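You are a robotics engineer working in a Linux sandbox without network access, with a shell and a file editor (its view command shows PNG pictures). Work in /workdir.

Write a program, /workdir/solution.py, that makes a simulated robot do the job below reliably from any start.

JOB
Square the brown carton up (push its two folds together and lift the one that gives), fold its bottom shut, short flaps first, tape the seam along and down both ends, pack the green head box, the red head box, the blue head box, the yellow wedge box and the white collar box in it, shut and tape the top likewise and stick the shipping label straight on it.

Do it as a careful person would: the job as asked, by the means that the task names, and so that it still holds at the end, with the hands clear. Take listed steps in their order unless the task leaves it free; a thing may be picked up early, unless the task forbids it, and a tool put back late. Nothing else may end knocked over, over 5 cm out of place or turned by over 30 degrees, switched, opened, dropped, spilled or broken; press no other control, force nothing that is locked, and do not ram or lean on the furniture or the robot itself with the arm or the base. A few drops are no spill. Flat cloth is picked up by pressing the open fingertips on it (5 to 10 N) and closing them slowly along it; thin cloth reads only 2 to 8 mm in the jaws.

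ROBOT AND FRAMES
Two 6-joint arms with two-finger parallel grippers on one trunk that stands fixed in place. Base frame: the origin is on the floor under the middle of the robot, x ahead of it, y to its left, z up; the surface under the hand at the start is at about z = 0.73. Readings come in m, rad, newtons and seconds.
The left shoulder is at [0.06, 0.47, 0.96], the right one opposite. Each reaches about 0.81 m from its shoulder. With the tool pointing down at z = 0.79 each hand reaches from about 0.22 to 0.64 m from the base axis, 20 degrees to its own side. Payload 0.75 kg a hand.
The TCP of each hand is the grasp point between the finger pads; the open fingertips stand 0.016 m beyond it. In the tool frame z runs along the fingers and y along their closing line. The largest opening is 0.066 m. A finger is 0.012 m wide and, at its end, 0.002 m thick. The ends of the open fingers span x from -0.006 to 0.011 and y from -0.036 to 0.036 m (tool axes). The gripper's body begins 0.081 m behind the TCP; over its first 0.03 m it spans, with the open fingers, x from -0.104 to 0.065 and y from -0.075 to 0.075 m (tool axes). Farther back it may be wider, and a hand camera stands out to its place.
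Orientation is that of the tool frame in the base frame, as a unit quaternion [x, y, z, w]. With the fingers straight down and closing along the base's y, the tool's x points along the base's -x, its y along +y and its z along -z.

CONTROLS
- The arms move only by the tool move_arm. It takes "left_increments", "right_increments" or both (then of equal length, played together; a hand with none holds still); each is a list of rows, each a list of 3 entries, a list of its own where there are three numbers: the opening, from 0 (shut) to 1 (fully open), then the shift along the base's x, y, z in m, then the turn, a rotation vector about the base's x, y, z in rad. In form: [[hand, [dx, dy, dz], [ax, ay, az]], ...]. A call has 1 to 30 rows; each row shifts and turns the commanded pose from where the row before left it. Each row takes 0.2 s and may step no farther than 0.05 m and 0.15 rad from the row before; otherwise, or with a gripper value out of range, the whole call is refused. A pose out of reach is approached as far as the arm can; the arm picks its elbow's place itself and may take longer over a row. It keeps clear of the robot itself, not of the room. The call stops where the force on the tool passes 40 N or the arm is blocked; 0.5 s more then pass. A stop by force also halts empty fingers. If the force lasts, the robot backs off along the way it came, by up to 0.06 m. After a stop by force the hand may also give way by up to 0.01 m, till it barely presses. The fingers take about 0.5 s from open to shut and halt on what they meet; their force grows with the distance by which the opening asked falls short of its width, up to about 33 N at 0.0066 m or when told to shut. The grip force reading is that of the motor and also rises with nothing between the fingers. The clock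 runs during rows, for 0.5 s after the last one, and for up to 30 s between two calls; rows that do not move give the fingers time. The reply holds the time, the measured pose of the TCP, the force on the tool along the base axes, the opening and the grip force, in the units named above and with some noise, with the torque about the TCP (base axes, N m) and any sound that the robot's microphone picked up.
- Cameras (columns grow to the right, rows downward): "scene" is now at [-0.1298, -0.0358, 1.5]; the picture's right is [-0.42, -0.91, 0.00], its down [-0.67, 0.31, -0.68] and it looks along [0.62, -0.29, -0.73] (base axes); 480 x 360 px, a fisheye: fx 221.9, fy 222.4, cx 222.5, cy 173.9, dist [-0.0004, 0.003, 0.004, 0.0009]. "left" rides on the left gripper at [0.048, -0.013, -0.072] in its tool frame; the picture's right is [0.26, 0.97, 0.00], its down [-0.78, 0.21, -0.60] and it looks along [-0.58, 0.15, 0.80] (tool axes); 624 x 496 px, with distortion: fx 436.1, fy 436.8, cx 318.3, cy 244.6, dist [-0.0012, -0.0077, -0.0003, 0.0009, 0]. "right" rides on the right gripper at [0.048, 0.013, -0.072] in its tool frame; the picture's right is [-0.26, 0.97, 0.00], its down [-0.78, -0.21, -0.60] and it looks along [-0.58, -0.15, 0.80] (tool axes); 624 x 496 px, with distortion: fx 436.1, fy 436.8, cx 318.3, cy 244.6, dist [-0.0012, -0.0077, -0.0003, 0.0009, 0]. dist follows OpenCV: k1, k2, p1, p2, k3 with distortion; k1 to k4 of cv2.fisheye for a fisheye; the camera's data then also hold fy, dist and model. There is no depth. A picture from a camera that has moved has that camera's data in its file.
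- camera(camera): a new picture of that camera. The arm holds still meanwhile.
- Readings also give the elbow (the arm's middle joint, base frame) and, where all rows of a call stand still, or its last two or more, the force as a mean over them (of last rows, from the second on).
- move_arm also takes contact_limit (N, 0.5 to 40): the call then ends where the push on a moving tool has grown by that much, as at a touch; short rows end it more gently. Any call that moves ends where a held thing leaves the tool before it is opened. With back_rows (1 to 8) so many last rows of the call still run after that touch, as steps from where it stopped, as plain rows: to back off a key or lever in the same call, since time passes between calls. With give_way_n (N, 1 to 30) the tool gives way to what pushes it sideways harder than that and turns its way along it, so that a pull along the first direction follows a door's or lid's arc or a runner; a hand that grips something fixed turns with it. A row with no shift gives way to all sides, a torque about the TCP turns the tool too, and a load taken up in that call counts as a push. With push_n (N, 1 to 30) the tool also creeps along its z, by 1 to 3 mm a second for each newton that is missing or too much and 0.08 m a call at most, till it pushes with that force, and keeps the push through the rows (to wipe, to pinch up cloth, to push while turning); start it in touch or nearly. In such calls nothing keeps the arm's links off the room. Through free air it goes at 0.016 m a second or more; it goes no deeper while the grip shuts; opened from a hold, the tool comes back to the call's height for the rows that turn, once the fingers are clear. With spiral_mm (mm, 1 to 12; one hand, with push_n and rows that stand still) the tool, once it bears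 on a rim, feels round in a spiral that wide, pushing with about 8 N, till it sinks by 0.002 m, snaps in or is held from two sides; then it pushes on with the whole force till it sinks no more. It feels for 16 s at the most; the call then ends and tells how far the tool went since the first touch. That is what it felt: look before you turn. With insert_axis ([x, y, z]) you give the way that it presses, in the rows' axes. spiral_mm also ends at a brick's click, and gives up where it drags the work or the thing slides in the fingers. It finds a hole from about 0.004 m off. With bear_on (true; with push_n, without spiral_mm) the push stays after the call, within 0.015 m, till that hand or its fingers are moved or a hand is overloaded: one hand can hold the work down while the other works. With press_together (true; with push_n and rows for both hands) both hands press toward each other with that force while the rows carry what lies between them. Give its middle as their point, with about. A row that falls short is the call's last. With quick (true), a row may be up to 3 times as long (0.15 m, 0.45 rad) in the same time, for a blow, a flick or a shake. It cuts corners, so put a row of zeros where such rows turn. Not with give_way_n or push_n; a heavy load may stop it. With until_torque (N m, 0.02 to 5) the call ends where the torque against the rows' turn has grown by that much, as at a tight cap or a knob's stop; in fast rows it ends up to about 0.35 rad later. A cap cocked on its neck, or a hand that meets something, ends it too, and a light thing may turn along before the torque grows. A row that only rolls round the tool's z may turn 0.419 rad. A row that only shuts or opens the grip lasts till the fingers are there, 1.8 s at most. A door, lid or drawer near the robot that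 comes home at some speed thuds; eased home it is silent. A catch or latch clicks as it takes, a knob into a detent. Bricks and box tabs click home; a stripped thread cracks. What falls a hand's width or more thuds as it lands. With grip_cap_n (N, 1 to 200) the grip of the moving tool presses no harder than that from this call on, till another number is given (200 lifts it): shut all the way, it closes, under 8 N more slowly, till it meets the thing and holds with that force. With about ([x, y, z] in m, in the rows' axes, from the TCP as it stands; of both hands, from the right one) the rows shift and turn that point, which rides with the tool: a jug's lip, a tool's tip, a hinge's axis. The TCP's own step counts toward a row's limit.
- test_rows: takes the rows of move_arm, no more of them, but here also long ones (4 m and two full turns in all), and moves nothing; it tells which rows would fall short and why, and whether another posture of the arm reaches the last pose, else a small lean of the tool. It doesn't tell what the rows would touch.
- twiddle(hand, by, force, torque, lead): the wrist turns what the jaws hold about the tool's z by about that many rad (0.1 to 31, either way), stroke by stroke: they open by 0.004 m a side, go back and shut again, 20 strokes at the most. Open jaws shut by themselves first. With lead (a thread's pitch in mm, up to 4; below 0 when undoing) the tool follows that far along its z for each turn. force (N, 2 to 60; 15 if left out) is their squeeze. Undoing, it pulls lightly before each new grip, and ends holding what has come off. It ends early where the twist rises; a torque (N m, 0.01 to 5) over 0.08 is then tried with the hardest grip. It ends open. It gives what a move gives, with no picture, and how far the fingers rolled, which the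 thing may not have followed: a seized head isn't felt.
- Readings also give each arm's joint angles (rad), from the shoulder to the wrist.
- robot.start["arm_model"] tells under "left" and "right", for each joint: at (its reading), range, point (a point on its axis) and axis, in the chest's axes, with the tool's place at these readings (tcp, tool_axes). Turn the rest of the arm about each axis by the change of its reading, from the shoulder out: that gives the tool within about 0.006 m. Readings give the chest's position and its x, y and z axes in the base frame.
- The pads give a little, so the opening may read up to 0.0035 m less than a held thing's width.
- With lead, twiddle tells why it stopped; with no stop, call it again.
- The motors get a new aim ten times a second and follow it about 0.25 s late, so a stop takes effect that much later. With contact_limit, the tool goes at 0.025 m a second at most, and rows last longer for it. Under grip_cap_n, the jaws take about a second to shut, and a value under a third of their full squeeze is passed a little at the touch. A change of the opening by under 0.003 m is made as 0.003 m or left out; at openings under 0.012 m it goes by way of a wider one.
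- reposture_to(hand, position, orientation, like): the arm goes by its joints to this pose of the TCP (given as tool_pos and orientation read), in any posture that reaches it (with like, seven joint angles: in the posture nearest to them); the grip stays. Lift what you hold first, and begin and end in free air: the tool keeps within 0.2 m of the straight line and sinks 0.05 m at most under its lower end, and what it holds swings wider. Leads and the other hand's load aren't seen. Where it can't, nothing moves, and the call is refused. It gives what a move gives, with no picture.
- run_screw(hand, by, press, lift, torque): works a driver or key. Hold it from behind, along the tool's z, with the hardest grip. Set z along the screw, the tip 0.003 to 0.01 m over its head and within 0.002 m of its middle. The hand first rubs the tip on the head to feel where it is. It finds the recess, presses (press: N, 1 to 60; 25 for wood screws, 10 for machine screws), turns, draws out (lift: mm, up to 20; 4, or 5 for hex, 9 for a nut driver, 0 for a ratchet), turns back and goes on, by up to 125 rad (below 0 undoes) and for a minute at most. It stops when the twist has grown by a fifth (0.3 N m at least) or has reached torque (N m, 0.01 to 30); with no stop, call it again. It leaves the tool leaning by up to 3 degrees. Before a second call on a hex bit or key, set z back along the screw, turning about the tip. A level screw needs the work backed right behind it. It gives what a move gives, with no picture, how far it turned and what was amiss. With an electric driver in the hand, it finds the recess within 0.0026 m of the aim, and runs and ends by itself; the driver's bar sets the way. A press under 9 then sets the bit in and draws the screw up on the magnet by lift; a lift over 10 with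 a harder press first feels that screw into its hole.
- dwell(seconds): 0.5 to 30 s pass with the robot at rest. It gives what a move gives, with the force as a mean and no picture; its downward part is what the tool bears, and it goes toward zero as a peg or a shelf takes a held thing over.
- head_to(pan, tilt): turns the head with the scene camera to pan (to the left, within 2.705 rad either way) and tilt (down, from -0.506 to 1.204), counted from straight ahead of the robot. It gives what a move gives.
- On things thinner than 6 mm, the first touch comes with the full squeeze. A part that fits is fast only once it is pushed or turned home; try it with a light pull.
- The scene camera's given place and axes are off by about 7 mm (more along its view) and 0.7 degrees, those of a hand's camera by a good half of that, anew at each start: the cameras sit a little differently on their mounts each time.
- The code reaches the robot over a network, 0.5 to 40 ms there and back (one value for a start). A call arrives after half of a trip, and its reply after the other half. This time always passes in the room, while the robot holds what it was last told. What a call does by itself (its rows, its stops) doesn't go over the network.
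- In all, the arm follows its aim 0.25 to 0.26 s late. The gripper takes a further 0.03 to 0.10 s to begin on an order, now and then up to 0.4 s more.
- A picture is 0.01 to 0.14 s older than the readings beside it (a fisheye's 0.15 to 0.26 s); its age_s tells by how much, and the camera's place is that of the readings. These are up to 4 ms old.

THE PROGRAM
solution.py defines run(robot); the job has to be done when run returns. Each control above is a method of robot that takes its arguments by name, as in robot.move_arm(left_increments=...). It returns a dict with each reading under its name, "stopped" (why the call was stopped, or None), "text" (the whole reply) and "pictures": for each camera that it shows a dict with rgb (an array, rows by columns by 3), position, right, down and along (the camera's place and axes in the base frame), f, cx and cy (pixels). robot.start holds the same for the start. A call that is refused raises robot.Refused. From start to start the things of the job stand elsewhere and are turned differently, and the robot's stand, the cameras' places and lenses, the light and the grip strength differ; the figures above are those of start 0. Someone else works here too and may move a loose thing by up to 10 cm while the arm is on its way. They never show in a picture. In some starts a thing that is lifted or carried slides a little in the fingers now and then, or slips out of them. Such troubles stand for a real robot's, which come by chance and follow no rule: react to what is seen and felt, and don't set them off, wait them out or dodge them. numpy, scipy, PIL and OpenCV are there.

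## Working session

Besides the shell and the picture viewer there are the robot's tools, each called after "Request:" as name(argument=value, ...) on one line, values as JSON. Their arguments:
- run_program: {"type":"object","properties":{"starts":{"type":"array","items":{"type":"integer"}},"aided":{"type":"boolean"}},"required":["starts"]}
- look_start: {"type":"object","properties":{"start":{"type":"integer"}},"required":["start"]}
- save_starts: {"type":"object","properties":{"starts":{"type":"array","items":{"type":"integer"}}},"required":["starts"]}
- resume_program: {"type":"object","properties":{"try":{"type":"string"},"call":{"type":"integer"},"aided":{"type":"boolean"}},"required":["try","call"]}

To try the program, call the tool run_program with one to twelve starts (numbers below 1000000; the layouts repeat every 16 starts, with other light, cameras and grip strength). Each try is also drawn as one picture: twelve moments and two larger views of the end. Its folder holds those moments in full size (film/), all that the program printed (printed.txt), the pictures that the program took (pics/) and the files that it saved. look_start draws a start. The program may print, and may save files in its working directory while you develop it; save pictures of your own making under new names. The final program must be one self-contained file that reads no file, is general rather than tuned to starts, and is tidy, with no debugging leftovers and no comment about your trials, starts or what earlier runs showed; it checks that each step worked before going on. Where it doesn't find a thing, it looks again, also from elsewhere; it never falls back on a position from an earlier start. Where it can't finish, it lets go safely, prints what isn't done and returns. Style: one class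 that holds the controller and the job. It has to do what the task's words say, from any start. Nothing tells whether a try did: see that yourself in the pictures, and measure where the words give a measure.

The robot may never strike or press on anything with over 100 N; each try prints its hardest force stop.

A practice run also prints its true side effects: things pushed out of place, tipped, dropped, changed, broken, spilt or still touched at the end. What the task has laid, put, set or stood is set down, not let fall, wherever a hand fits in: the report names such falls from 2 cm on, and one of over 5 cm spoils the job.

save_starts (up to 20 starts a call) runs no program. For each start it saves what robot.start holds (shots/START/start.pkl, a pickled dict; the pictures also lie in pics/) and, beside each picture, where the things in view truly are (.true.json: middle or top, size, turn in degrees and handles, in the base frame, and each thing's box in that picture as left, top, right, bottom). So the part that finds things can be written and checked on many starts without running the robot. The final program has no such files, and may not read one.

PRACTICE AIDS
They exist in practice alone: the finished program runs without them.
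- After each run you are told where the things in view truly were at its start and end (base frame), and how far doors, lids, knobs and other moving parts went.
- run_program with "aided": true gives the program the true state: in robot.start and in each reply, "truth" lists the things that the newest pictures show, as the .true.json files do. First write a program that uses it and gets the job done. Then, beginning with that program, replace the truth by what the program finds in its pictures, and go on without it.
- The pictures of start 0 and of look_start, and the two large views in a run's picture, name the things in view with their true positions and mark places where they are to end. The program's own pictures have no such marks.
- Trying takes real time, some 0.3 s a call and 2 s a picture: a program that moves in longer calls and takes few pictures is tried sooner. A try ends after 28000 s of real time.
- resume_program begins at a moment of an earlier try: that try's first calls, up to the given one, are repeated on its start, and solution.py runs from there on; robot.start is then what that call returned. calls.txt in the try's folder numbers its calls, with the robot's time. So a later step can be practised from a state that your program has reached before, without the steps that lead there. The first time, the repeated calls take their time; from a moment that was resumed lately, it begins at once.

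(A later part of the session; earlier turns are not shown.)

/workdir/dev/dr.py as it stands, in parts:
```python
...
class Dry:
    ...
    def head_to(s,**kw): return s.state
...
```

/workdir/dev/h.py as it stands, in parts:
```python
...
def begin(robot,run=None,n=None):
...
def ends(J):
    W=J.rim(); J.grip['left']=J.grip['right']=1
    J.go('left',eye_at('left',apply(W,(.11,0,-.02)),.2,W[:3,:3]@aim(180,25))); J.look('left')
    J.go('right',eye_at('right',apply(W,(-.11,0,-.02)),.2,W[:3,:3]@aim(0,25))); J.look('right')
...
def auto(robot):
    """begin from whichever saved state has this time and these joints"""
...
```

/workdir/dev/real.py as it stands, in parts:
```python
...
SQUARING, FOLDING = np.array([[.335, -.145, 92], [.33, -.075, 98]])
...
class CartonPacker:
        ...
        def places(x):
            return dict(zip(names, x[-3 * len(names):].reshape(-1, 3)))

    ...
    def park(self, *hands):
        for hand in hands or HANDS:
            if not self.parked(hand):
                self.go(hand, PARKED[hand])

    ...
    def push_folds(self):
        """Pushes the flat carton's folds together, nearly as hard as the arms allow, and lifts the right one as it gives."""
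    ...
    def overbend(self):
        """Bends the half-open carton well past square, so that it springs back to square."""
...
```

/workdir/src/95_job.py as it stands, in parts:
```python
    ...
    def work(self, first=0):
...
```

```bash
cd /workdir; ls; wc -l src/*.py; cat dev/x.py; cat solution.py; head -c 3000 runs/094_start16/printed.txt
```

```text
dev
g.sh
mk.sh
mont.py
p.sh
pics
q.sh
runs
shots
solution.py
src
start0
t.sh
tmp
tools_view.py
v.sh
z.sh
   52 src/00_head.py
  170 src/10_geom.py
  132 src/20_kin.py
  263 src/30_vis.py
  238 src/40_ctrl.py
  176 src/50_see.py
  182 src/60_boxes.py
  150 src/70_square.py
  196 src/75_flaps.py
  148 src/80_tape.py
   50 src/85_pack.py
  125 src/90_label.py
  121 src/95_job.py
 2003 total
from h import *
def run(robot):
    if 'Dry' in str(robot):
        R,J,mark,rep=begin(robot,'090_start0',53); J.see_packed=lambda *a:True; J.see_label=lambda s:(1,np.zeros(3)); real.match=lambda *a:0
        J.places['carton']=SQUARING.copy(); J.push_folds(); J.overbend(); J.corner=90; J.work(3); return
    R,J,mark,rep=auto(robot)
    J.push_folds(); J.see_carton(doubt=.008,corner=30); mark('opened')
    if J.corner>12: J.overbend(); J.see_carton(doubt=.008,corner=30); mark('opened')
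import sys; sys.dont_write_bytecode=True; sys.path.insert(0,'/workdir/dev')
def run(robot):
    import shutil,traceback; shutil.copy('/workdir/dev/x.py','x.py')
    import x
    try: x.run(robot)
    except Exception as e: print('FAILED',repr(e)[:300],[f'{f.name}:{f.lineno}' for f in traceback.extract_tb(e.__traceback__)][1:])
    finally: print(' '*10+'.')
from /workdir/runs/093_start16/printed.txt 78
86 ready L(352 -21 731) e(5 6 4) F(0 -2 1) w0 R(343 -419 733) e(0 -1 -1) F(1 -1 -2) w0 | true(346 -219 737 h89 c2 t0) b[0 ? ? 0] err(-0 -0 -0 h0) est c2 [0 0 0 0]
87 2 8 1.00 L(352 -21 731) e(5 9 5) F(-2 3 0) w0 R(342 -399 735) e(-1 9 1) F(2 -1 -3) w0 | true(345 -212 737 h89 c2 t0) b[0 ? ? 0] err(0 -7 -0 h0) est c2 [0 0 0 0]
88 2 16 1.30 L(351 -23 732) e(4 7 6) F(-3 13 2) w0 R(342 -396 735) e(-2 12 1) F(-1 -11 -0) w0 | true(345 -209 737 h89 c2 t0) b[0 ? ? 0] err(0 -10 -0 h1) est c2 [0 0 0 0]
89 2 22 1.30 L(354 -23 733) e(7 7 6) F(-3 28 1) w0 R(342 -398 735) e(-1 10 1) F(-0 -26 0) w0 | true(347 -210 738 h88 c3 t1) t[0 ? 0 0] err(-2 -10 -2 h1) est c2 [0 0 0 0]
90 2.5 26 1.30 L(357 -23 734) e(10 7 7) F(-4 38 2) w0 R(343 -399 736) e(-0 9 1) F(2 -33 -1) w0 | true(349 -210 739 h88 c4 t1) b[0 ? ? 0] err(-3 -9 -3 h2) est c2 [0 0 0 0]
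91 3.5 26 1.30 L(358 -23 734) e(10 8 7) F(-2 35 1) w0 R(343 -399 738) e(0 9 0) F(2 -33 -2) w0 | true(349 -210 740 h88 c4 t1) t[0 ? 0 0] err(-4 -9 -4 h2) est c2 [0 0 0 0]
92 6 26 1.30 L(359 -22 734) e(11 8 8) F(-3 36 1) w0 R(344 -398 746) e(0 9 1) F(1 -32 -2) w0 | true(350 -209 744 h88 c7 t1) t[0 ? 0 0] err(-5 -10 -8 h2) est c2 [0 0 0 0]
93 10 22 1.30 L(360 -23 735) e(12 7 9) F(-1 26 1) w0 R(341 -397 755) e(-2 9 1) F(-1 -22 -2) w0 | true(349 -209 749 h87 c11 t1) b[0 ? ? 0] err(-4 -10 -13 h2) est c2 [0 0 0 0]
94 15 18 1.30 L(361 -24 736) e(13 6 9) F(0 20 1) w0 R(341 -394 767) e(-2 9 1) F(0 -20 2) w0 | true(350 -208 755 h87 c16 t1) b[0 ? ? 0] err(-4 -12 -19 h2) est c2 [0 0 0 0]
95 22 15 1.30 L(361 -24 736) e(13 6 10) F(1 13 -0) w0 R(341 -388 785) e(-2 9 2) F(-0 -14 1) w0 | true(350 -205 764 h87 c23 t1) b[0 ? ? 0] err(-5 -14 -28 h2) est c2 [0 0 0 0]
96 32 12 1.30 L(360 -24 735) e(12 7 9) F(1 10 -2) w0 R(343 -376 809) e(-0 9 3) F(-1 -9 1) w0 | true(350 -199 775 h88 c33 t1) t[0 ? 0 0] err(-5 -21 -39 h2) est c2 [0 0 0 0]
97 45 10 1.30 L(359 -23 735) e(11 7 8) F(1 8 -0) w0 R(345 -356 835) e(2 8 4) F(-2 -8 2) w0 | true(351 -188 788 h88 c46 t1) b[0 ? ? 0] err(-6 -31 -52 h1) est c2 [0 0 0 0]
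98 50 9 1.30 L(354 -23 734) e(7 7 7) F(0 4 0) w0 R(345 -345 844) e(1 10 4) F(-0 -6 2) w0 | true(348 -182 791 h89 c50 t0) t[0 ? 0 0] err(-3 -37 -55 h0) est c2 [0 0 0 0]
99 65 8 1.30 L(354 -21 732) e(6 9 6) F(-1 4 -0) w0 R(346 -311 866) e(2 10 6) F(-1 -5 2) w0 | true(349 -164 802 h90 c65 t0) t[0 ? 0 0] err(-3 -55 -65 h-0) est c2 [0 0 0 0]
100 85 7 1.30 L(354 -21 732) e(7 9 5) F(-1 2 0) w0 R(346 -256 882) e(1 15 10) F(-3 -3 10) w0 | true(349 -137 809 h90 c87 t0) b[0 ? ? 0] err(-4 -82 -73 h-0) est c2 [0 0 0 0]
103 see 0.95 true(348 -198 769 h89 c28 t0) b[? -0 ? 0] err(1 -0 -1 h0) est c27 [0 -0 0 -0]
== opened @103 t=189.6 real=60
112 27 L(361 -14 731) e(10 9 4) F(-1 6 9) w0 R(348 -333 802) e(-0 10 2) F(-3 -6 2) w66 | true(348 -189 771 h89 c29 t0) b[0 -0 ? 0] err(1 -9 -3 h0) est c27 [0 -0 0 -0]
113 44 L(355 -19 731) e(4 4 4) F(-2 5 8) w0 R(346 -309 840) e(-2 9 4) F(-0 -1 -2) w66 | true(348 -179 790 h89 c48 t
```

```bash
cd /workdir; cat dev/h.py; cat mk.sh t.sh g.sh p.sh v.sh z.sh
```

```text
"""development harness for the real program"""
import pickle, os, time, glob, traceback, numpy as np, cv2
import warnings; warnings.filterwarnings("ignore")
import real; from real import *
import harness
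from harness import load
np.set_printoptions(precision=3,suppress=True,linewidth=200)
NAMES={'green':'green head box','red':'red head box','blue':'blue head box','yellow':'yellow wedge box','white':'white collar box','label':'shipping label','carton':'brown carton','gun':'red tape gun'}
f=lambda v,k=1000:' '.join(f'{x*k:.0f}' for x in v)
class Rec(harness.Rec):
    def __getattr__(s,name):
        if name=='Refused': return s.r.Refused
        fn=getattr(s.r,name)
        def call(**kw):
            r=fn(**kw); s.n+=1
            if 'truth' in r: s.truth=r['truth']
            pickle.dump((s.n,name,kw,r),s.f); s.f.flush()
            if r.get('stopped') and 'contact_limit' not in kw: print(f'   [{s.n}] stopped:',r['stopped'][:110])
            for k in r:
                if 'out of reach' in k: print(f'   [{s.n}]',k[:10],'SHORT',str(r[k])[:90])
            if r.get('heard'): print(f'   [{s.n}] heard',r['heard'])
            return r
        return call
def true_place(R,k):
    t=R.T().get(NAMES[k])
    if t and k=='carton': print('   ',tcarton(R,R.J))
    if t: return np.r_[(t['handles'][0] if k=='gun' else t['centre'])[:2],t['yaw']+{'carton':180,'label':90}.get(k,0)]
def err(R,J,k):
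    t=true_place(R,k); p=J.places.get(k)
    return '?' if t is None or p is None else f'{(p[0]-t[0])*1000:.0f},{(p[1]-t[1])*1000:.0f},{wrap(p[2]-t[2],180 if k in BOXES else 360):.0f}'
def tcarton(R,J):
    try: C,sh,fl=harness.true_carton(R)
    except Exception: return 'true?'
    x=C[:3,0]*np.sign(C[1,0]); hd=np.degrees(np.arctan2(x[1],x[0])); E=J.carton_pose(J.places['carton'],J.corner)
    up='b' if C[2,2]<0 else 't'; sh=90 if sh is None else sh
    tilt=np.degrees(np.arccos(min(1,np.abs(C[2,:3]).max())))
    return f"true({f(C[:3,3])} h{hd:.0f} c{sh:.0f} t{tilt:.0f}) {up}[{' '.join(f'{fl[w+up]:.0f}' if w+up in fl else '?' for w in ('brfl' if (C[:3,1]@rz(hd)[:,1])<0 else 'frbl'))}] err({f(E[:3,3]-C[:3,3])} h{J.places['carton'][2]-hd:.0f}) est c{J.corner:.0f} [{f(J.upper,1)}]"
def show(view,layers,gain=1.3):
    im=np.clip(view['rgb'][...,::-1]*gain,0,255).astype(np.uint8).copy(); im[view['blind']>0]//=2; im[...,2][view['blind']>0]+=50
    for c,parts in layers:
        for poly,*_ in contours(view,view['pose'],parts,.02): cv2.polylines(im,[np.round(np.clip(poly,-9000,9000)*16).astype(np.int32)],True,(0,255,0),1,shift=4)
    return im
DRY=False
def begin(robot,run=None,n=None):
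    R=Rec(robot); R.J=J=CartonPacker(R); t0=time.time()
    if run:
        p=sorted(glob.glob(f'/workdir/runs/{run}*/state_{n}.pkl'),key=len)[0]; J.__dict__.update(pickle.load(open(p,'rb'))); R.n=n
    def mark(name=''):
        pickle.dump({k:v for k,v in J.__dict__.items() if k!='robot' and not callable(v)},open(f'state_{R.n}.pkl','wb')); print(f'== {name} @{R.n} t={J.reply.get("time_s")} real={time.time()-t0:.0f}')
    def rep(tag='',hands=HANDS):
        print(R.n,tag,*[f"{h[0].upper()}({f(apply(J.tool(h),TIP))}) e({f(-J.miss(h)[:3])}) F({f(J.reply[h+'_wrist_force'],1)}) w{J.width(h)*1000:.0f}" for h in hands],'|',gunrep(R,J) if len(J.load['right'])>9 else tcarton(R,J))
    see=J.see_carton
    def see_carton(*a,**k):
        m=see(*a,**k); print(R.n,'see',f'{m:.2f}',tcarton(R,J)); return m
    J.see_carton=see_carton
    seeg=J.see_gun
    def see_gun(*a):
        m=seeg(*a); print(R.n,'see gun',gunrep(R,J),'in hand',f(difference(GUN_GRIP,inverse(J.in_hand))[:3]),f(difference(GUN_GRIP,inverse(J.in_hand))[3:],57.3)); return m
    J.see_gun=see_gun
    ref=J.refind
    def refind(view,name,**k):
        ok=ref(view,name,**k)
        if view['camera']!='scene' or not ok or name=='carton': print(R.n,'refind',name,view['camera'],ok,f(J.places[name][:2]),round(J.places[name][2]),'err',err(R,J,name))
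        return ok
    J.refind=refind
    if DRY:
        robot.bind(J); J.see_gun=J.see_carton=lambda *a,**k:1.; J.look=lambda c:None; J.refind=lambda v,n,**k:True
        def touch(hand,expected,*a,**k): J.glide({hand:expected}); return 0.
        J.touch=touch
    real.REP=rep; real.MARK=mark; real.TRACE=lambda e:print('   at',R.n,[f'{f.name}:{f.lineno}' for f in traceback.extract_tb(e.__traceback__)][1:])
    return R,J,mark,rep
def gunrep(R,J):
    try: G=harness.true_gun(R,J.tool('right')@J.in_hand)
    except Exception: G=None
    if G is None: return 'gun?'
    W=J.rim()
    try: C=harness.true_carton(R)[0]; x=C[:3,0]*np.sign(C[1,0]); W=pose(C[:3,3]+UP*.048,rz(bearing(x)))
    except Exception: pass
    E=J.tool('right')@J.in_hand; g=inverse(W)@G
    return f"roller({f(apply(g,ROLLER))}) psi{np.degrees(np.arctan2(g[0,0],-g[2,0])):.0f} ax({f(g[:3,2],100)}) est-true({f(W[:3,:3].T@(apply(E,ROLLER)-apply(G,ROLLER)))}) held({f((inverse(G)@J.tool('right'))[:3,3])} a{f(difference(turned(aim(0)),inverse(G)@J.tool('right'))[3:],57.3)})"
def boxes(R,J):
    for k in BOXES:
        t=R.T().get(NAMES[k])
        if t and t['centre'][0]<.42 and abs(t['centre'][1]+.075)<.12: print('    ',k,f(apply(inverse(J.rim()),t['centre'])),round(wrap(t['yaw']-J.places['carton'][2],180)),t['tilt'])
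def ends(J):
    W=J.rim(); J.grip['left']=J.grip['right']=1
    J.go('left',eye_at('left',apply(W,(.11,0,-.02)),.2,W[:3,:3]@aim(180,25))); J.look('left')
    J.go('right',eye_at('right',apply(W,(-.11,0,-.02)),.2,W[:3,:3]@aim(0,25))); J.look('right')
_plan=real.plan
def plan_(start,goal,gap,room):
    a,b=gap(start),gap(goal)
    if min(a,b)<-.003: print('#gap',f'{a*1e3:.0f} {b*1e3:.0f}',[f'{f.name}:{f.lineno}' for f in traceback.extract_stack() if 'real' in f.filename][-3:-1])
    return _plan(start,goal,gap,room)
real.plan=plan_
def auto(robot):
    """begin from whichever saved state has this time and these joints"""
    import re
    t=robot.start['time_s']
    if not t: return begin(robot)
    for p in sorted(glob.glob('/workdir/runs/*/printed.txt'))[::-1]:
        for n,tt in re.findall(r'^==.*@(\d+) t=([\d.]+)',open(p).read(),re.M):
            if abs(float(tt)-t)<3:
                s=pickle.load(open(os.path.dirname(p)+f'/state_{n}.pkl','rb'))
                if all(np.abs(np.array(s['reply'][h+'_joint angles'])-robot.start[h+'_joint angles']).max()<.004 for h in HANDS):
                    print('from',p,n); return begin(robot,os.path.basename(os.path.dirname(p)),int(n))
#!/bin/bash
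cat /workdir/src/*.py > /workdir/dev/real.py
#!/bin/bash
# t.sh RUN : troubles of each start of a run
for d in $(ls -d /workdir/runs/$1*); do echo "## $(basename $d) $(grep -E '^== step' $d/printed.txt | tail -1 | cut -c4-70) opened:$(grep -c '^== opened' $d/printed.txt)"
grep -h -E '^Trouble|^   at|#took|^FAILED|^The cart' $d/printed.txt | sed -E "s/a move was cut short //; s/\(the readings.*//; s/; the commanded.*//; s/, 'require:[0-9]*'//; s/, 'glide:[0-9]*'//; s/'//g; s/Trouble with /! /; s/True/1/g; s/False/0/g; s/, /,/g; s/the force on the tool passed its limit/force/; s/out of reach,approached as far as the arm can/SHORT/" | awk '/^   at/{print p $0; p=""; next} /^!/{p=$0; next} {print}' | sed 's/  */ /g' | cut -c1-${W:-190} | uniq | head -${N:-6}; done
#!/bin/bash
# g.sh RUN from to : gun lines between call numbers
grep -v '^          ' $(ls -d /workdir/runs/$1* | head -1)/printed.txt | awk -v a=$2 -v b=$3 '{n=$1; gsub(/[\[\]]/,"",n); if (n+0>0) cur=n+0; if (cur>=a && cur<=b) print}' | sed 's/L([^R]*R([^)]*) //; s/heard //; s/^ *\[[0-9]*\]/    /' | cut -c1-200 | awk '/^    /{s=s $0; next}{print $0 s; s=""}' | sed 's/  */ /g; s/(-0\./(-./; s/(0\./(./; s/, 0\./ ./; s/, -0\./ -./'
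#!/bin/bash
R=$(ls -d /workdir/runs/${RUN}* | tail -1); echo $R $(date +%T); grep -v '^          ' $R/printed.txt | grep -v 'changed by as much as was asked' | cut -c1-${W:-220}
#!/bin/bash
# v.sh cols scale [first [count]] : montage of the newest run's pictures
rm -f /workdir/tmp/a.png; R=$(ls -d /workdir/runs/${RUN}* | tail -1); F=($(ls $R/pics/*.png | grep -v '/000_' | grep -E "${ONLY:-.}"))
python3 /workdir/mont.py /workdir/tmp/a.png $1 $2 rot ${F[@]:${3:-0}:${4:-99}}
#!/bin/bash
# z.sh x y w h scale [first [count]] : zoomed crops of the newest run's scene pictures
R=$(ls -d /workdir/runs/${RUN}* | tail -1); F=($(ls $R/pics/*.png | grep -v '/000_' | grep -E "${ONLY:-scene}"))
python3 - $1 $2 $3 $4 $5 ${F[@]:${6:-0}:${7:-99}} <<'P'
import sys,cv2,numpy as np,os
x,y,w,h=map(int,sys.argv[1:5]); s=float(sys.argv[5]); o=[]
for f in sys.argv[6:]:
    im=cv2.imread(f)
    if 'scene' not in f: im=im[::-1,::-1]
    im=cv2.resize(im[y:y+h,x:x+w],None,fx=s,fy=s,interpolation=cv2.INTER_CUBIC); im=np.clip(im*min(2.2,max(1,235/np.percentile(im,99))),0,255).astype(np.uint8)
    cv2.putText(im,os.path.basename(f)[:3],(3,14),0,.5,(0,255,255)); o.append(im)
c=max(1,min(len(o),int(1400//(w*s)))); o+=[o[0]*0]*(-len(o)%c)
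cv2.imwrite('/workdir/tmp/a.png',np.vstack([np.hstack(o[i:i+c]) for i in range(0,len(o),c)]))
P
```

```bash
cd /workdir; cat > dev/x.py <<'E'
from h import *
def run(robot):
    if 'Dry' in str(robot):
        R,J,mark,rep=begin(robot,'090_start0',53); J.see_packed=lambda *a:True; J.see_label=lambda s:(1,np.zeros(3)); real.match=lambda *a:0
        J.places['carton']=SQUARING.copy(); J.push_folds(); J.overbend(); J.corner=90; J.work(3); return
    R,J,mark,rep=auto(robot); J.work(3 if R.n else 0); ends(J); J.park(); R.head_to(pan=2.5,tilt=-.4)
E
./mk.sh; cat src/00_head.py src/40_ctrl.py src/95_job.py
```

```text
"""Squares, tapes, packs and labels a carton with two arms.

Poses are 4 x 4 matrices in the base frame. Lengths are in metres, forces in newtons, joint angles in
radians and all other angles in degrees.
"""
import math
from functools import partial
from itertools import product, takewhile

import cv2
import numpy as np
from scipy.ndimage import map_coordinates
from scipy.spatial.transform import Rotation

X, Y, UP = np.eye(3)
HANDS = ('left', 'right')
OTHER = {'left': 'right', 'right': 'left'}
SIDE = {'left': 1, 'right': -1}

# The arms.
SHOULDER = {hand: np.array([.06, .47 * SIDE[hand], .96]) for hand in HANDS}
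UPPER_ARM, FOREARM, TOOL, ELBOW_BEND = .3059, .3, .1997, .1957
LIMITS = np.array([[-3.054, 3.054], [-1.815, 1.2217], [.035, 3.106],
                   [-3.054, 3.054], [-1.8326, 2.199], [-3.054, 3.054]])
SERVO_GIVE = 1 / np.array([75., 260., 150., 38., 95., 40.])  # rad per N m, seen by the motors
LINK_GIVE = np.array([0, .0002, .0005, .006, .005, 0])  # rad per N m, unseen by the motors
DROOP = np.array([0, .0027, .0028, .01, .01, 0])  # rad per N m of the arm's own weight
STICTION = np.array([.003, .003, .002, .003, .003, .004])  # rad
LOADED_STICTION = np.array([0, .0009, .0015, 0, 0, 0])  # rad per N m of the arm's own weight
STRIDE = np.array([1, 1, .8, .45, .45, .3])  # how much of the arm each joint swings
JAW = .066
TIP = np.array([.0035, 0, .017])
LENS = {hand: (np.array([.048, -.013 * SIDE[hand], -.072]), np.array([-.58, .15 * SIDE[hand], .8]))
        for hand in HANDS}
FINGER_BALLS = np.array([[.0035, .002, .011, .006], [.002, .006, -.005, .01],
                         [0, .011, -.025, .015], [-.003, .016, -.05, .02]])
PALM_BALLS = np.array(
    [[x, y, -.095, .022] for x in (-.02, .01) for y in (-.055, -.028, 0, .028, .055)]
    + [[-.085, 0, -.108, .034], [-.05, 0, -.12, .025], [.05, .013, -.08, .018], [.05, -.013, -.08, .018],
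       [0, 0, -.135, .04], [0, 0, -.17, .04], [0, 0, -.2, .045]])

# The things.
TABLE = .73
LENGTH, WIDTH, HEIGHT, FLAP, BOARD = .22, .15, .096, .076, .0035
SPRUNG_BACK = 53  # where a long flap stays once it has been creased
BOXES = {'green': (.092, .03, .03), 'red': (.098, .033, .033), 'blue': (.104, .035, .035),
         'yellow': (.07, .04, .03), 'white': (.08, .045, .028)}
BOX_WEIGHTS = {'green': 3., 'red': 4., 'blue': 5., 'yellow': 1., 'white': 1.}
LABEL, FEEDER = (.114, .076), (.118, .12, .075)
GUN_HEIGHT = .029  # of its handle's middle as it lies; the gun's x runs from there to its nose
ROLLER = np.array([.231, -.0326, 0])
ROLL = np.array([.1285, .0265, 0])


class CartonPacker:
    """Controls both arms and does the job."""

    def __init__(self, robot):
        self.robot, self.reply = robot, robot.start
        self.offsets = {hand: np.zeros(6) for hand in HANDS}
        self.mounts = {camera: np.zeros(6) for camera in (*HANDS, 'scene')}
        self.mats = {}
        self.grip = dict.fromkeys(HANDS, 1.)
        self.held = dict.fromkeys(HANDS)  # a thing's name and how it is gripped
        self.load = {hand: np.zeros((0, 4)) for hand in HANDS}  # balls round what is held, in tool axes
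        self.weight = {hand: (TIP, 0.) for hand in HANDS}
        self.contact = dict.fromkeys(HANDS, TIP)
        self.push = {hand: np.zeros(3) for hand in HANDS}
        self.trim = {hand: np.zeros(6) for hand in HANDS}
        self.drift = {hand: np.zeros(6) for hand in HANDS}  # the way each joint turned last, from -1 to 1
        self.sent = {hand: self.reading(hand) for hand in HANDS}
        self.goal = {hand: self.tool(hand) for hand in HANDS}
        self.unsure = set(HANDS)  # hands whose commanded pose is not exactly known
        self.sounds = ''
        self.in_hand = GUN_HELD  # the gun in the right tool's axes
        self.gun_home = None
        self.taped = False  # whether the seam that faces up is
        self.seat = None  # of the label on the carton, once it lies there
        self.places = {}  # of the things that lie on the table
        self.packed = []
        self.headroom = .09  # kept above the table on the way
        self.lying, self.corner, self.upper, self.lower = True, 2., np.zeros(4), np.zeros(4)  # of the carton

    # Readings.

    def reading(self, hand):
        return pose(self.reply[hand + '_tool_pos'], Rotation.from_quat(self.reply[hand + '_orientation']).as_matrix())

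    def joints(self, hand):
        return np.delete(np.array(self.reply[hand + '_joint angles']), 2)

    def width(self, hand):
        return self.reply[hand + '_width']

    def torques(self, hand, q, push):
        """What the joints bear from a push and from the weight that is held."""
        tool, points, axes = chain(hand, q)
        middle, weight = self.weight[hand]
        loads = ((self.contact[hand], push), (middle, UP * weight))
        return sum((np.cross(apply(tool, point) - points, force) * axes).sum(1) for point, force in loads)

    def error(self, hand, q):
        """How far each joint truly is from its reading."""
        return self.offsets[hand] + LINK_GIVE * (gravity(hand, q) - self.torques(hand, q, self.push[hand]))

    def tool(self, hand):
        q = self.joints(hand)
        return forward(hand, q + self.error(hand, q)) @ inverse(forward(hand, q)) @ self.reading(hand)

    def order(self, hand, q, push=0 * UP):
        """The joint angles to ask for so that the joints truly come to q."""
        weight, load = gravity(hand, q), self.torques(hand, q, push)
        friction = (STICTION + LOADED_STICTION * np.abs(weight)) * self.drift[hand]
        return q - self.offsets[hand] + (SERVO_GIVE + LINK_GIVE) * load - (DROOP + LINK_GIVE) * weight + friction

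    def note_turn(self, hand, turn):
        self.drift[hand] = np.clip(self.drift[hand] + turn / .004, -1, 1)

    def posture(self, hand, frame, near=None):
        near = self.joints(hand) if near is None else near
        q = solve(hand, frame, near)
        return near if q is None else q

    def miss(self, hand):
        return difference(self.tool(hand), self.goal[hand])

    def balls(self, hand):
        return np.vstack([hand_balls(max(self.width(hand), self.grip[hand] * JAW)), self.load[hand]])

    # Motion.

    def play(self, rows, **options):
        """Sends one call of rows per hand; returns why it ended early, if it did."""
        before = {hand: self.reading(hand) for hand in rows}
        self.reply = self.robot.move_arm(**{hand + '_increments': r for hand, r in rows.items()}, **options)
        self.sounds += self.reply.get('heard', '') + ' '
        why = self.reply['stopped'] or next((key for key in self.reply if 'out of reach' in key), None)
        if why or 'push_n' in options:
            self.unsure |= set(rows)
        for hand in rows if why else ():
            if "row's line" in why:
                whole = np.sum([np.r_[shift, turn] for _, shift, turn in rows[hand]], axis=0)
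                share = whole[:3] @ (self.reading(hand) - before[hand])[:3, 3] / (whole[:3] @ whole[:3])
                self.sent[hand] = moved(self.sent[hand], whole * (share - 1))
            else:
                self.sent[hand] = self.reading(hand)
            self.push[hand], self.trim[hand], self.goal[hand] = np.zeros(3), np.zeros(6), self.tool(hand)
        return why

    def row(self, hand, target):
        step = difference(self.sent[hand], target)
        step[:3] *= min(1, .0499 / (np.linalg.norm(step[:3]) + 1e-9))
        step[3:] *= min(1, .149 / (np.linalg.norm(step[3:]) + 1e-9))
        self.sent[hand] = moved(self.sent[hand], step)
        return [self.grip[hand], step[:3].tolist(), step[3:].tolist()]

    def move(self, paths, speed=.15, turn=.5, push=None, wait=0, **options):
        """Moves hands together along straight lines through a pose or as many poses each.

        push gives the force with which each hand is to bear on its contact, at the end or at each pose.
        """
        paths = {hand: [self.goal[hand], *np.reshape(path, (-1, 4, 4))] for hand, path in paths.items()}
        count = len(next(iter(paths.values()))) - 1
        forces = {hand: np.vstack([self.push[hand], np.broadcast_to((push or {}).get(hand, 0.), (count, 3))])
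                  for hand in paths}
        costs = np.full(count, 1e-6)
        for hand, path in paths.items():
            steps = np.array([difference(a, b) for a, b in zip(path, path[1:])])
            costs = np.max([costs, np.linalg.norm(steps[:, :3], axis=1) / (.2 * speed),
                            np.linalg.norm(steps[:, 3:], axis=1) / (.2 * turn),
                            np.linalg.norm(np.diff(forces[hand], axis=0), axis=1) / 3], axis=0)
        total = np.r_[0, np.cumsum(costs)]
        shares = np.interp(np.linspace(0, total[-1], math.ceil(total[-1]) + 1)[1:], total, np.arange(count + 1))
        shares = np.r_[shares, [count] * wait]
        for first in range(0, len(shares), 30):
            rows = {hand: [] for hand in paths}
            for hand, path in paths.items():
                q = self.posture(hand, self.goal[hand])
                for share in shares[first:first + 30]:
                    k = min(int(share), count - 1)
                    goal = self.goal[hand] = blend(path[k], path[k + 1], share - k)
                    self.push[hand] = forces[hand][k] + (share - k) * (forces[hand][k + 1] - forces[hand][k])
                    q, before = self.posture(hand, goal, q), q
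                    self.note_turn(hand, q - before)
                    target = forward(hand, self.order(hand, q, self.push[hand])) @ inverse(forward(hand, q)) @ goal
                    rows[hand].append(self.row(hand, moved(target, self.trim[hand])))
            why = self.play(rows, **options)
            if why:
                return why
        return None

    def glide(self, paths, **options):
        """A move that has to run to its end."""
        why = self.move(paths, **options)
        require(not why, f'a move was cut short ({why})')

    def settle(self, *hands, within=.002, tries=3):
        """Makes up for what the joints' friction leaves of a move."""
        for _ in range(tries):
            off = [hand for hand in hands if np.linalg.norm(self.miss(hand)[:3]) > within]
            if not off:
                return
            for hand in off:
                self.note_turn(hand, self.posture(hand, self.goal[hand]) - self.posture(hand, self.tool(hand)))
                self.trim[hand] = self.trim[hand] + .75 * self.miss(hand)
            self.glide({hand: self.goal[hand] for hand in off}, push=dict(self.push))

    def touch(self, hand, expected, way=-UP, doubt=.007, force=4):
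        """Moves slowly on till the hand meets something near a pose; returns by how much it went beyond that pose."""
        for _ in range(3):
            met = self.move({hand: shifted(expected, way * (doubt + .012))}, speed=.02, contact_limit=force)
            beyond = way @ (self.tool(hand) - expected)[:3, 3]
            if not met or beyond > -doubt:
                break
        return np.clip(beyond, -doubt, doubt)

    def jaws(self, hand, opening, rows=4, **options):
        self.grip[hand] = min(opening / JAW, 1.)
        return self.move({hand: self.goal[hand]}, push=dict(self.push), wait=rows, **options)

    def gap_function(self, hand, obstacles):
        """The distance of that arm, by its joint angles, from the obstacles and the other arm."""
        other, balls = OTHER[hand], self.balls(hand)
        others, sizes = arm_balls(other, self.joints(other) + self.offsets[other], self.balls(other))

        def gap(q):
            points, radii = arm_balls(hand, q, balls)
            between = np.linalg.norm(points[:, None] - others, axis=2) - radii[:, None] - sizes
            return min((distances(points, obstacles) - radii).min(), between.min() - .01,
                       clearance(hand, q - self.offsets[hand], self.grip[hand] * JAW, BODY) - BODY_ROOM / 2)
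        return gap

    def ease(self, hand, poses, obstacles=(), opening=0., bend=1, room=0., push=None):
        """How well a hand can pass through poses; below 0 it is short of reach or of room."""
        q, worst = solve(hand, poses[0], bend=bend), 1.
        for frame in poses:
            q = None if q is None else solve(hand, frame, q)
            if q is None:
                return -1.
            asked = q - self.offsets[hand] if push is None else self.order(hand, q, push)
            worst = min(worst, margin(asked) - .06, asked[4] * bend - .25)
            if worst > -.1:
                worst = min(worst, 30 * (clearance(hand, asked, opening, BODY) - BODY_ROOM))
            if obstacles and worst > 0:
                worst = min(worst, 30 * (clearance(hand, q, opening, obstacles) - room))
        return worst

    def go(self, hand, goal, room=.025, speed=.22, bend=1):
        """Takes a hand to a pose by its joints, round everything that is known."""
        end = solve(hand, goal, bend=bend)
        require(margin(end) > 0, f'the {hand} hand cannot reach {goal[:3, 3].round(2)}')
        self.push[hand], self.trim[hand] = np.zeros(3), np.zeros(6)
        begin = self.posture(hand, self.sent[hand])
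        if hand in self.unsure:
            self.reposture(hand, begin)
        obstacles = [*self.obstacles(), region((-1, -2, 0), (2, 2, TABLE + self.headroom))]
        way = plan(2 * begin - self.order(hand, begin), end, self.gap_function(hand, obstacles), room)
        require(way, f'there is no free way for the {hand} hand')
        self.note_turn(hand, way[-1] - way[-2])
        way = [begin] + [self.order(hand, q) for q in way[1:]]
        rows = []
        for a, b in zip(way, way[1:]):
            if a[4] * b[4] < 0:  # a straight wrist is crossed by its pitch alone
                straight, side = a + (b - a) * a[4] / (a[4] - b[4]), np.eye(6)[4] * np.sign(a[4]) * .15
                self.send(hand, rows + self.joint_rows(hand, a, straight + side, speed))
                rows, a = [], straight - side
                self.reposture(hand, a)
            rows += self.joint_rows(hand, a, b, speed)
        self.goal[hand] = goal
        self.send(hand, rows)

    def reposture(self, hand, q):
        frame = self.sent[hand] = forward(hand, q)
        self.unsure.discard(hand)
        self.reply = self.robot.reposture_to(hand=hand, position=frame[:3, 3].tolist(), like=np.insert(q, 2, 0).tolist(),
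                                             orientation=Rotation.from_matrix(frame[:3, :3]).as_quat().tolist())

    def joint_rows(self, hand, a, b, speed):
        frames = [forward(hand, q) for q in np.linspace(a, b, 21)]
        steps = np.array([difference(p, q) for p, q in zip(frames, frames[1:])]) * 20
        count = max(np.abs(b - a).max() / .2, np.linalg.norm(steps[:, :3], axis=1).max() / (.2 * speed),
                    np.linalg.norm(steps[:, 3:], axis=1).max() / .13)
        return [self.row(hand, forward(hand, q)) for q in np.linspace(a, b, int(count) + 2)[1:]]

    def send(self, hand, rows):
        """Plays rows, starting each call gently, as a jerk reads like a knock."""
        for first in range(0, len(rows), 29):
            (grip, *step), *rest = rows[first:first + 29]
            why = self.play({hand: [[grip, *np.multiply(step, share).tolist()] for share in (.35, .65)] + rest})
            require(not why, f'the {hand} hand was stopped on its way ({why})')

    # The job. After a mishap each step can be taken up again.

    def lay_out(self):
        """Makes room, lays the flat carton ready and moves the boxes that could not be packed from where they lie."""
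        self.clear_work_area()
        self.lay_out_carton()
        for name in BOXES:
            if not self.packing_grips(name, self.places[name], .05):
                self.set_aside(name)

    def seal(self):
        """Tapes the seam, and once more if the strip did not take everywhere."""
        self.take_gun()
        MARK('gun')
        for _ in range(2):
            if not self.taped:
                self.tape()
        self.park('left')
        self.lay_gun()
        require(self.taped, 'the tape did not take')

    def stand_on_top(self):
        if self.lying:
            self.carry(FOLDING, 90, 30, HEIGHT / 2)

    def tape_bottom(self):
        for _ in range(2):
            if np.abs((self.places['carton'] - TAPING) / (.015, .012, 4.5)).max() > 1:
                self.carry(TAPING)
        MARK('at taping')
        self.seal()

    def stand_upright(self):
        self.check_carton('the carton is not where it was taped')
        if self.lower[0] < 45:
            self.carry(PACKING, -180, 195)
        MARK('flipped')
        self.splay()

    def shut_top(self):
        self.park()
        self.check_carton('the carton is not where it was packed')
        self.shut_flaps()

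    def tape_top(self):
        for _ in range(4):
            if self.places['carton'][1] > TAPING[1] + .012:
                self.nudge(TAPING)
        MARK('nudged')
        self.seal()
        self.check_carton('the carton is not where it was taped')

    def get_clear(self):
        """Draws the hands back, lays down the gun or the box that they still hold and parks them."""
        for hand in HANDS:
            if self.held[hand] and self.held[hand][0] != 'label' and self.width(hand) < .012:
                self.let_go(hand, JAW)
            if not self.held[hand]:
                self.contact[hand] = TIP
            if not self.parked(hand):
                self.trim[hand], tool = np.zeros(6), self.tool(hand)
                self.move({hand: shifted(tool, UP * .07 - tool[:3, 2] * [.04, .04, 0])}, speed=.08, grip_cap_n=200)
        for hand in HANDS:
            name = self.held[hand] and self.held[hand][0]
            if name == 'gun':
                self.lay_gun()
            elif name in BOXES:
                self.set_down(hand)
            if name != 'label':
                self.park(hand)

    def take_stock(self):
        """Finds again what was dropped or may have been pushed."""
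        if 'carton' not in self.places:
            return
        if self.lying:
            self.see_carton(doubt=.03, corner=40)
        else:
            self.check_carton('the carton is not to be seen')
        for name in TITLES:
            if name in self.places or name in self.packed:
                continue
            if name in BOXES and self.lower[0] > 45 and self.see_packed('left', name):
                self.packed.append(name)
            else:
                self.seek(name)

    def attempt(self, title, step):
        """Tries a step up to five times; tells whether it was done."""
        for attempt in range(5):
            try:
                if attempt:
                    self.get_clear()
                    self.take_stock()
                step()
                return True
            except Exception as trouble:
                print(f'Trouble with {title}: {trouble}')
                TRACE(trouble)
        return False

    def work(self, first=0):
        steps = [('finding the things', self.survey), ('laying the things out', self.lay_out),
                 ('squaring the carton', self.square), ('standing it on its top', self.stand_on_top),
                 ('folding the bottom shut', self.shut_flaps), ('taping the bottom', self.tape_bottom),
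                 ('standing the carton upright', self.stand_upright),
                 *[('packing the ' + TITLES[name], partial(self.pack, name)) for name in BOXES],
                 ('folding the top shut', self.shut_top), ('taping the top', self.tape_top),
                 ('sticking the label on', self.stick_label)]
        for index, (title, step) in list(enumerate(steps))[first:]:
            if not self.attempt(title, step):
                self.attempt('getting the hands clear', self.get_clear)
                print('Not done:', ', '.join(title for title, _ in steps[index:]))
                return
            MARK(f'step {index} {title}')
        print('The carton is packed, taped and labelled.')


def run(robot):
    CartonPacker(robot).work()
```

Request:
resume_program(try="094_start16", call=123, aided=true)

```text
start 16: the program ran to its end; ended at 1760 s after 851 calls; force stops 0; side effects: none; picture: runs/095_start16/film.png
truly, at the start (base frame, m): brown carton middle [0.355, -0.14, 0.732], turned -90.0 degrees; green head box middle [0.464, 0.138, 0.745], turned -101.0 degrees; brown carton inside top [0.313, -0.14, 0.808], turned -90.0 degrees; red head box middle [0.269, 0.167, 0.746], turned -108.0 degrees; blue head box middle [0.437, 0.229, 0.747], turned -171.0 degrees; yellow wedge box middle [0.625, 0.069, 0.745], turned 177.0 degrees; white collar box middle [0.55, 0.196, 0.744], turned 11.0 degrees; shipping label middle [0.585, -0.045, 0.805], turned -90.0 degrees; brown carton left wall middle [0.355, -0.105, 0.738], turned to 2.0 degrees (shut 90.0, open 0.0); brown carton left bottom flap middle [0.273, -0.105, 0.738], turned to 0.0 degrees (shut 90.0, open 0.0); brown carton front bottom flap middle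 [0.269, -0.14, 0.732], turned to 0.0 degrees (shut 90.0, open 0.0); brown carton left top flap middle [0.437, -0.105, 0.738], turned to 0.0 degrees (shut 90.0, open 0.0); brown carton back wall middle [0.355, -0.29, 0.741], turned to 178.0 degrees (shut 90.0, open 0.0); brown carton front top flap middle [0.441, -0.14, 0.732], turned to 0.0 degrees (shut 90.0, open 0.0); brown carton back bottom flap middle [0.269, -0.29, 0.741], turned to 0.0 degrees (shut 90.0, open 0.0); brown carton back top flap middle [0.441, -0.29, 0.741], turned to 0.0 degrees (shut 90.0, open 0.0)
truly, at the end (base frame, m): brown carton middle [0.383, -0.252, 0.78], turned -80.0 degrees; red tape gun middle [0.43, -0.552, 0.759], turned 9.0 degrees
truly, parts that move: brown carton left wall turns from 90 (shut) to 0 (open) degrees: 2 at the start, 2 to 135.1 on the way, 89.3 at the end; brown carton left bottom flap turns from 90 (shut) to 0 (open) degrees: 0 at the start, 0 to 158.8 on the way, 89.7 at the end; brown carton front bottom flap turns from 90 (shut) to 0 (open) degrees: 0 at the start, -3.8 to 90.8 on the way, 90 at the end; brown carton left top flap turns from 90 (shut) to 0 (open) degrees: 0 at the start, 0 to 94.8 on the way, 90 at the end; brown carton back wall turns from 90 (shut) to 0 (open) degrees: 178 at the start, 45 to 178 on the way, 90.7 at the end; brown carton front top flap turns from 90 (shut) to 0 (open) degrees: 0 at the start, -58.1 to 90.6 on the way, 90.3 at the end; brown carton back bottom flap turns from 90 (shut) to 0 (open) degrees: 0 at the start, 0 to 90.8 on the way, 90 at the end; brown carton back top flap turns from 90 (shut) to 0 (open) degrees: 0 at the start, -68.4 to 90.5 on the way, 90.2 at the end
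6) F(-2 3 23) w0 R(270 8 947) e(-14 7 -5) F(-1 16 4) w22 | roller(118 30 12) psi-65 ax(8 99 7) est-true(18 -24 -23) held(34 -3 -4 a-1 -28 -3)
944 (0.135, -0.006, -57) 0 L(346 -173 838) e(7 1 6) F(-3 4 24) w0 R(268 14 934) e(-15 6 -17) F(-0 -7 -3) w22 | roller(138 35 -14) psi-60 ax(10 99 9) est-true(9 -23 -12) held(36 -1 -3 a-0 -28 1)
945 (0.135, -0.017, -57) 0 L(346 -174 838) e(7 0 6) F(-1 3 24) w0 R(267 17 924) e(-16 8 -16) F(1 2 -3) w22 | roller(142 32 -25) psi-59 ax(7 99 9) est-true(10 -20 -13) held(36 -2 -3 a-0 -29 1)
948 (0.127, -0.017, -57) 8 L(346 -174 838) e(7 0 6) F(-2 3 23) w0 R(290 -3 941) e(6 -3 -1) F(1 10 -4) w24 | roller(133 28 -21) psi-54 ax(22 97 4) est-true(-11 -34 6) held(36 -2 -4 a-2 -24 9)
949 (0.127, -0.017, -57) 11 L(346 -174 838) e(7 0 6) F(-1 2 24) w0 R(293 -6 940) e(8 -6 -1) F(-0 12 -4) w24 | roller(133 30 -24) psi-53 ax(26 97 4) est-true(-15 -37 9) held(36 -2 -4 a-2 -23 10)
950 (0.135, -0.017, -57) 0 L(346 -174 838) e(7 0 6) F(-2 2 24) w0 R(286 6 942) e(3 -2 0) F(-1 -8 -4) w24 | roller(153 29 -28) psi-51 ax(24 97 4) est-true(-19 -33 11) held(38 -1 -3 a-2 -23 11)
951 (0.135, -0.029, -57) 0 L(346 -174 838) e(7 0 6) F(-2 3 24) w0 R(286 8 932) e(3 -0 2) F(0 -1 -3) w24 | roller(155 29 -39) psi-51 ax(24 97 4) est-true(-19 -35 11) held(38 -0 -3 a-2 -23 11)
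953 (0.127, -0.029, -57) 8 L(346 -174 838) e(7 0 6) F(-2 2 24) w0 R(290 -7 922) e(6 -7 -8) F(0 11 -7) w24 | roller(134 35 -43) psi-52 ax(26 96 5) est-true(-18 -37 10) held(37 -2 -4 a-2 -22 11)
954 (0.127, -0.029, -57) 11 L(346 -174 838) e(7 0 6) F(-2 3 25) w0 R(290 -8 923) e(6 -8 -7) F(0 12 -6) w24 | roller(134 35 -42) psi-52 ax(26 96 5) est-true(-18 -38 11) held(36 -2 -4 a-2 -22 11)
955 (0.135, -0.029, -57) 0 L(346 -174 838) e(7 0 6) F(-1 2 25) w0 R(282 7 929) e(-1 -1 -0) F(-2 -7 -4) w25 | roller(156 35 -41) psi-50 ax(24 97 5) est-true(-20 -35 12) held(37 -1 -3 a-2 -23 11)
#took [True, True, False, False, True, False] [False, False, False] True
   [956] heard snap
956 (0.15, 0.04, -20) 0 L(346 -174 838) e(7 0 6) F(-2 1 24) w0 R(299 -80 1051) e(-1 1 -4) F(-1 6 -3) w22 | roller(145 -5 35) psi-21 ax(-10 100 2) est-true(5 4 1) held(34 -2 -3 a6 -37 2)
963 laid L(299 549 1032) e(3 -1 -1) F(2 1 0) w0 R(377 -578 739) e(5 -3 0) F(1 -0 1) w22 | roller(-354 -210 -70) psi-31 ax(1 -2 100) est-true(-14 20 -76) held(35 0 -5 a-0 -12 0)
Trouble with taping the top: the tape did not take
   at 965 ['tape_top:1933', 'seal:1903', 'require:574']
Not done: taping the top, sticking the label on
          .
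```

```bash
cd /workdir; N=20 ./t.sh 095; grep -E '^==|#took|#ways|#nudge' runs/095_start16/printed.txt | cut -c1-160
```

```text
## 095_start16 step 12 folding the top shut @426 t=767.3 real=626 opened:0
#took [1,1,1,1,1,1] [1,1,1] 0
#took [1,1,1,1,1,0] [0,0,0] 0
! taping the top: the tape did not take at 538 [tape_top:1933,seal:1903]
#took [1,1,1,1,1,0] [0,0,0] 0
#took [1,1,1,1,1,0] [0,1,0] 0
! taping the top: the tape did not take at 641 [tape_top:1933,seal:1903]
#took [1,1,1,1,1,0] [0,0,0] 0
#took [1,1,0,1,1,0] [0,1,0] 1
! taping the top: the tape did not take at 749 [tape_top:1933,seal:1903]
#took [1,1,1,1,1,0] [0,0,0] 0
! taping the top: the tape did not take at 853 [tape_top:1933,seal:1903]
#took [1,1,1,1,1,0] [0,0,0] 1
#took [1,1,0,0,1,0] [0,0,0] 1
! taping the top: the tape did not take at 965 [tape_top:1933,seal:1903]
#ways {'left': (0, 0, 1), 'right': (0, 0, 1)} [0.1, 0.1]
== step 3 standing it on its top @133 t=240.7 real=26
== step 4 folding the bottom shut @173 t=318.1 real=126
#ways {'left': (3, 0, 1), 'right': (0, 0, 1)} [0.1, 0.1]
== at taping @183 t=337.9 real=150
== gun @192 t=355.0 real=174
#took [True, True, True, True, True, True] [True, True, True] False
== step 5 taping the bottom @237 t=447.2 real=302
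#ways {'left': (9, 0, 1), 'right': (0, 0, 1)} [0.09, 0.1]
== flipped @248 t=473.9 real=333
== step 6 standing the carton upright @267 t=518.5 real=375
== step 7 packing the green box @285 t=544.9 real=403
== step 8 packing the red box @301 t=571.2 real=430
== step 9 packing the blue box @337 t=621.7 real=487
== step 10 packing the yellow box @357 t=650.6 real=513
== step 11 packing the white box @379 t=679.4 real=538
== step 12 folding the top shut @426 t=767.3 real=626
#nudge left 50 9
#nudge right 28 11
== nudged @439 t=801.3 real=658
== gun @449 t=821.8 real=678
#took [True, True, True, True, True, False] [False, False, False] False
#took [True, True, True, True, True, False] [False, False, False] False
== nudged @541 t=988.8 real=968
== gun @551 t=1005.4 real=992
#took [True, True, True, True, True, False] [False, False, False] False
#took [True, True, True, True, True, False] [False, True, False] False
== nudged @644 t=1171.4 real=1267
== gun @655 t=1188.4 real=1285
#took [True, True, True, True, True, False] [False, False, False] False
#took [True, True, False, True, True, False] [False, True, False] True
== nudged @752 t=1358.9 real=1588
== gun @763 t=1376.3 real=1610
#took [True, True, True, True, True, False] [False, False, False] False
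#took [True, True, True, True, True, False] [False, False, False] False
== nudged @856 t=1542.5 real=1876
== gun @867 t=1560.3 real=1899
#took [True, True, True, True, True, False] [False, False, False] True
#took [True, True, False, False, True, False] [False, False, False] True
```

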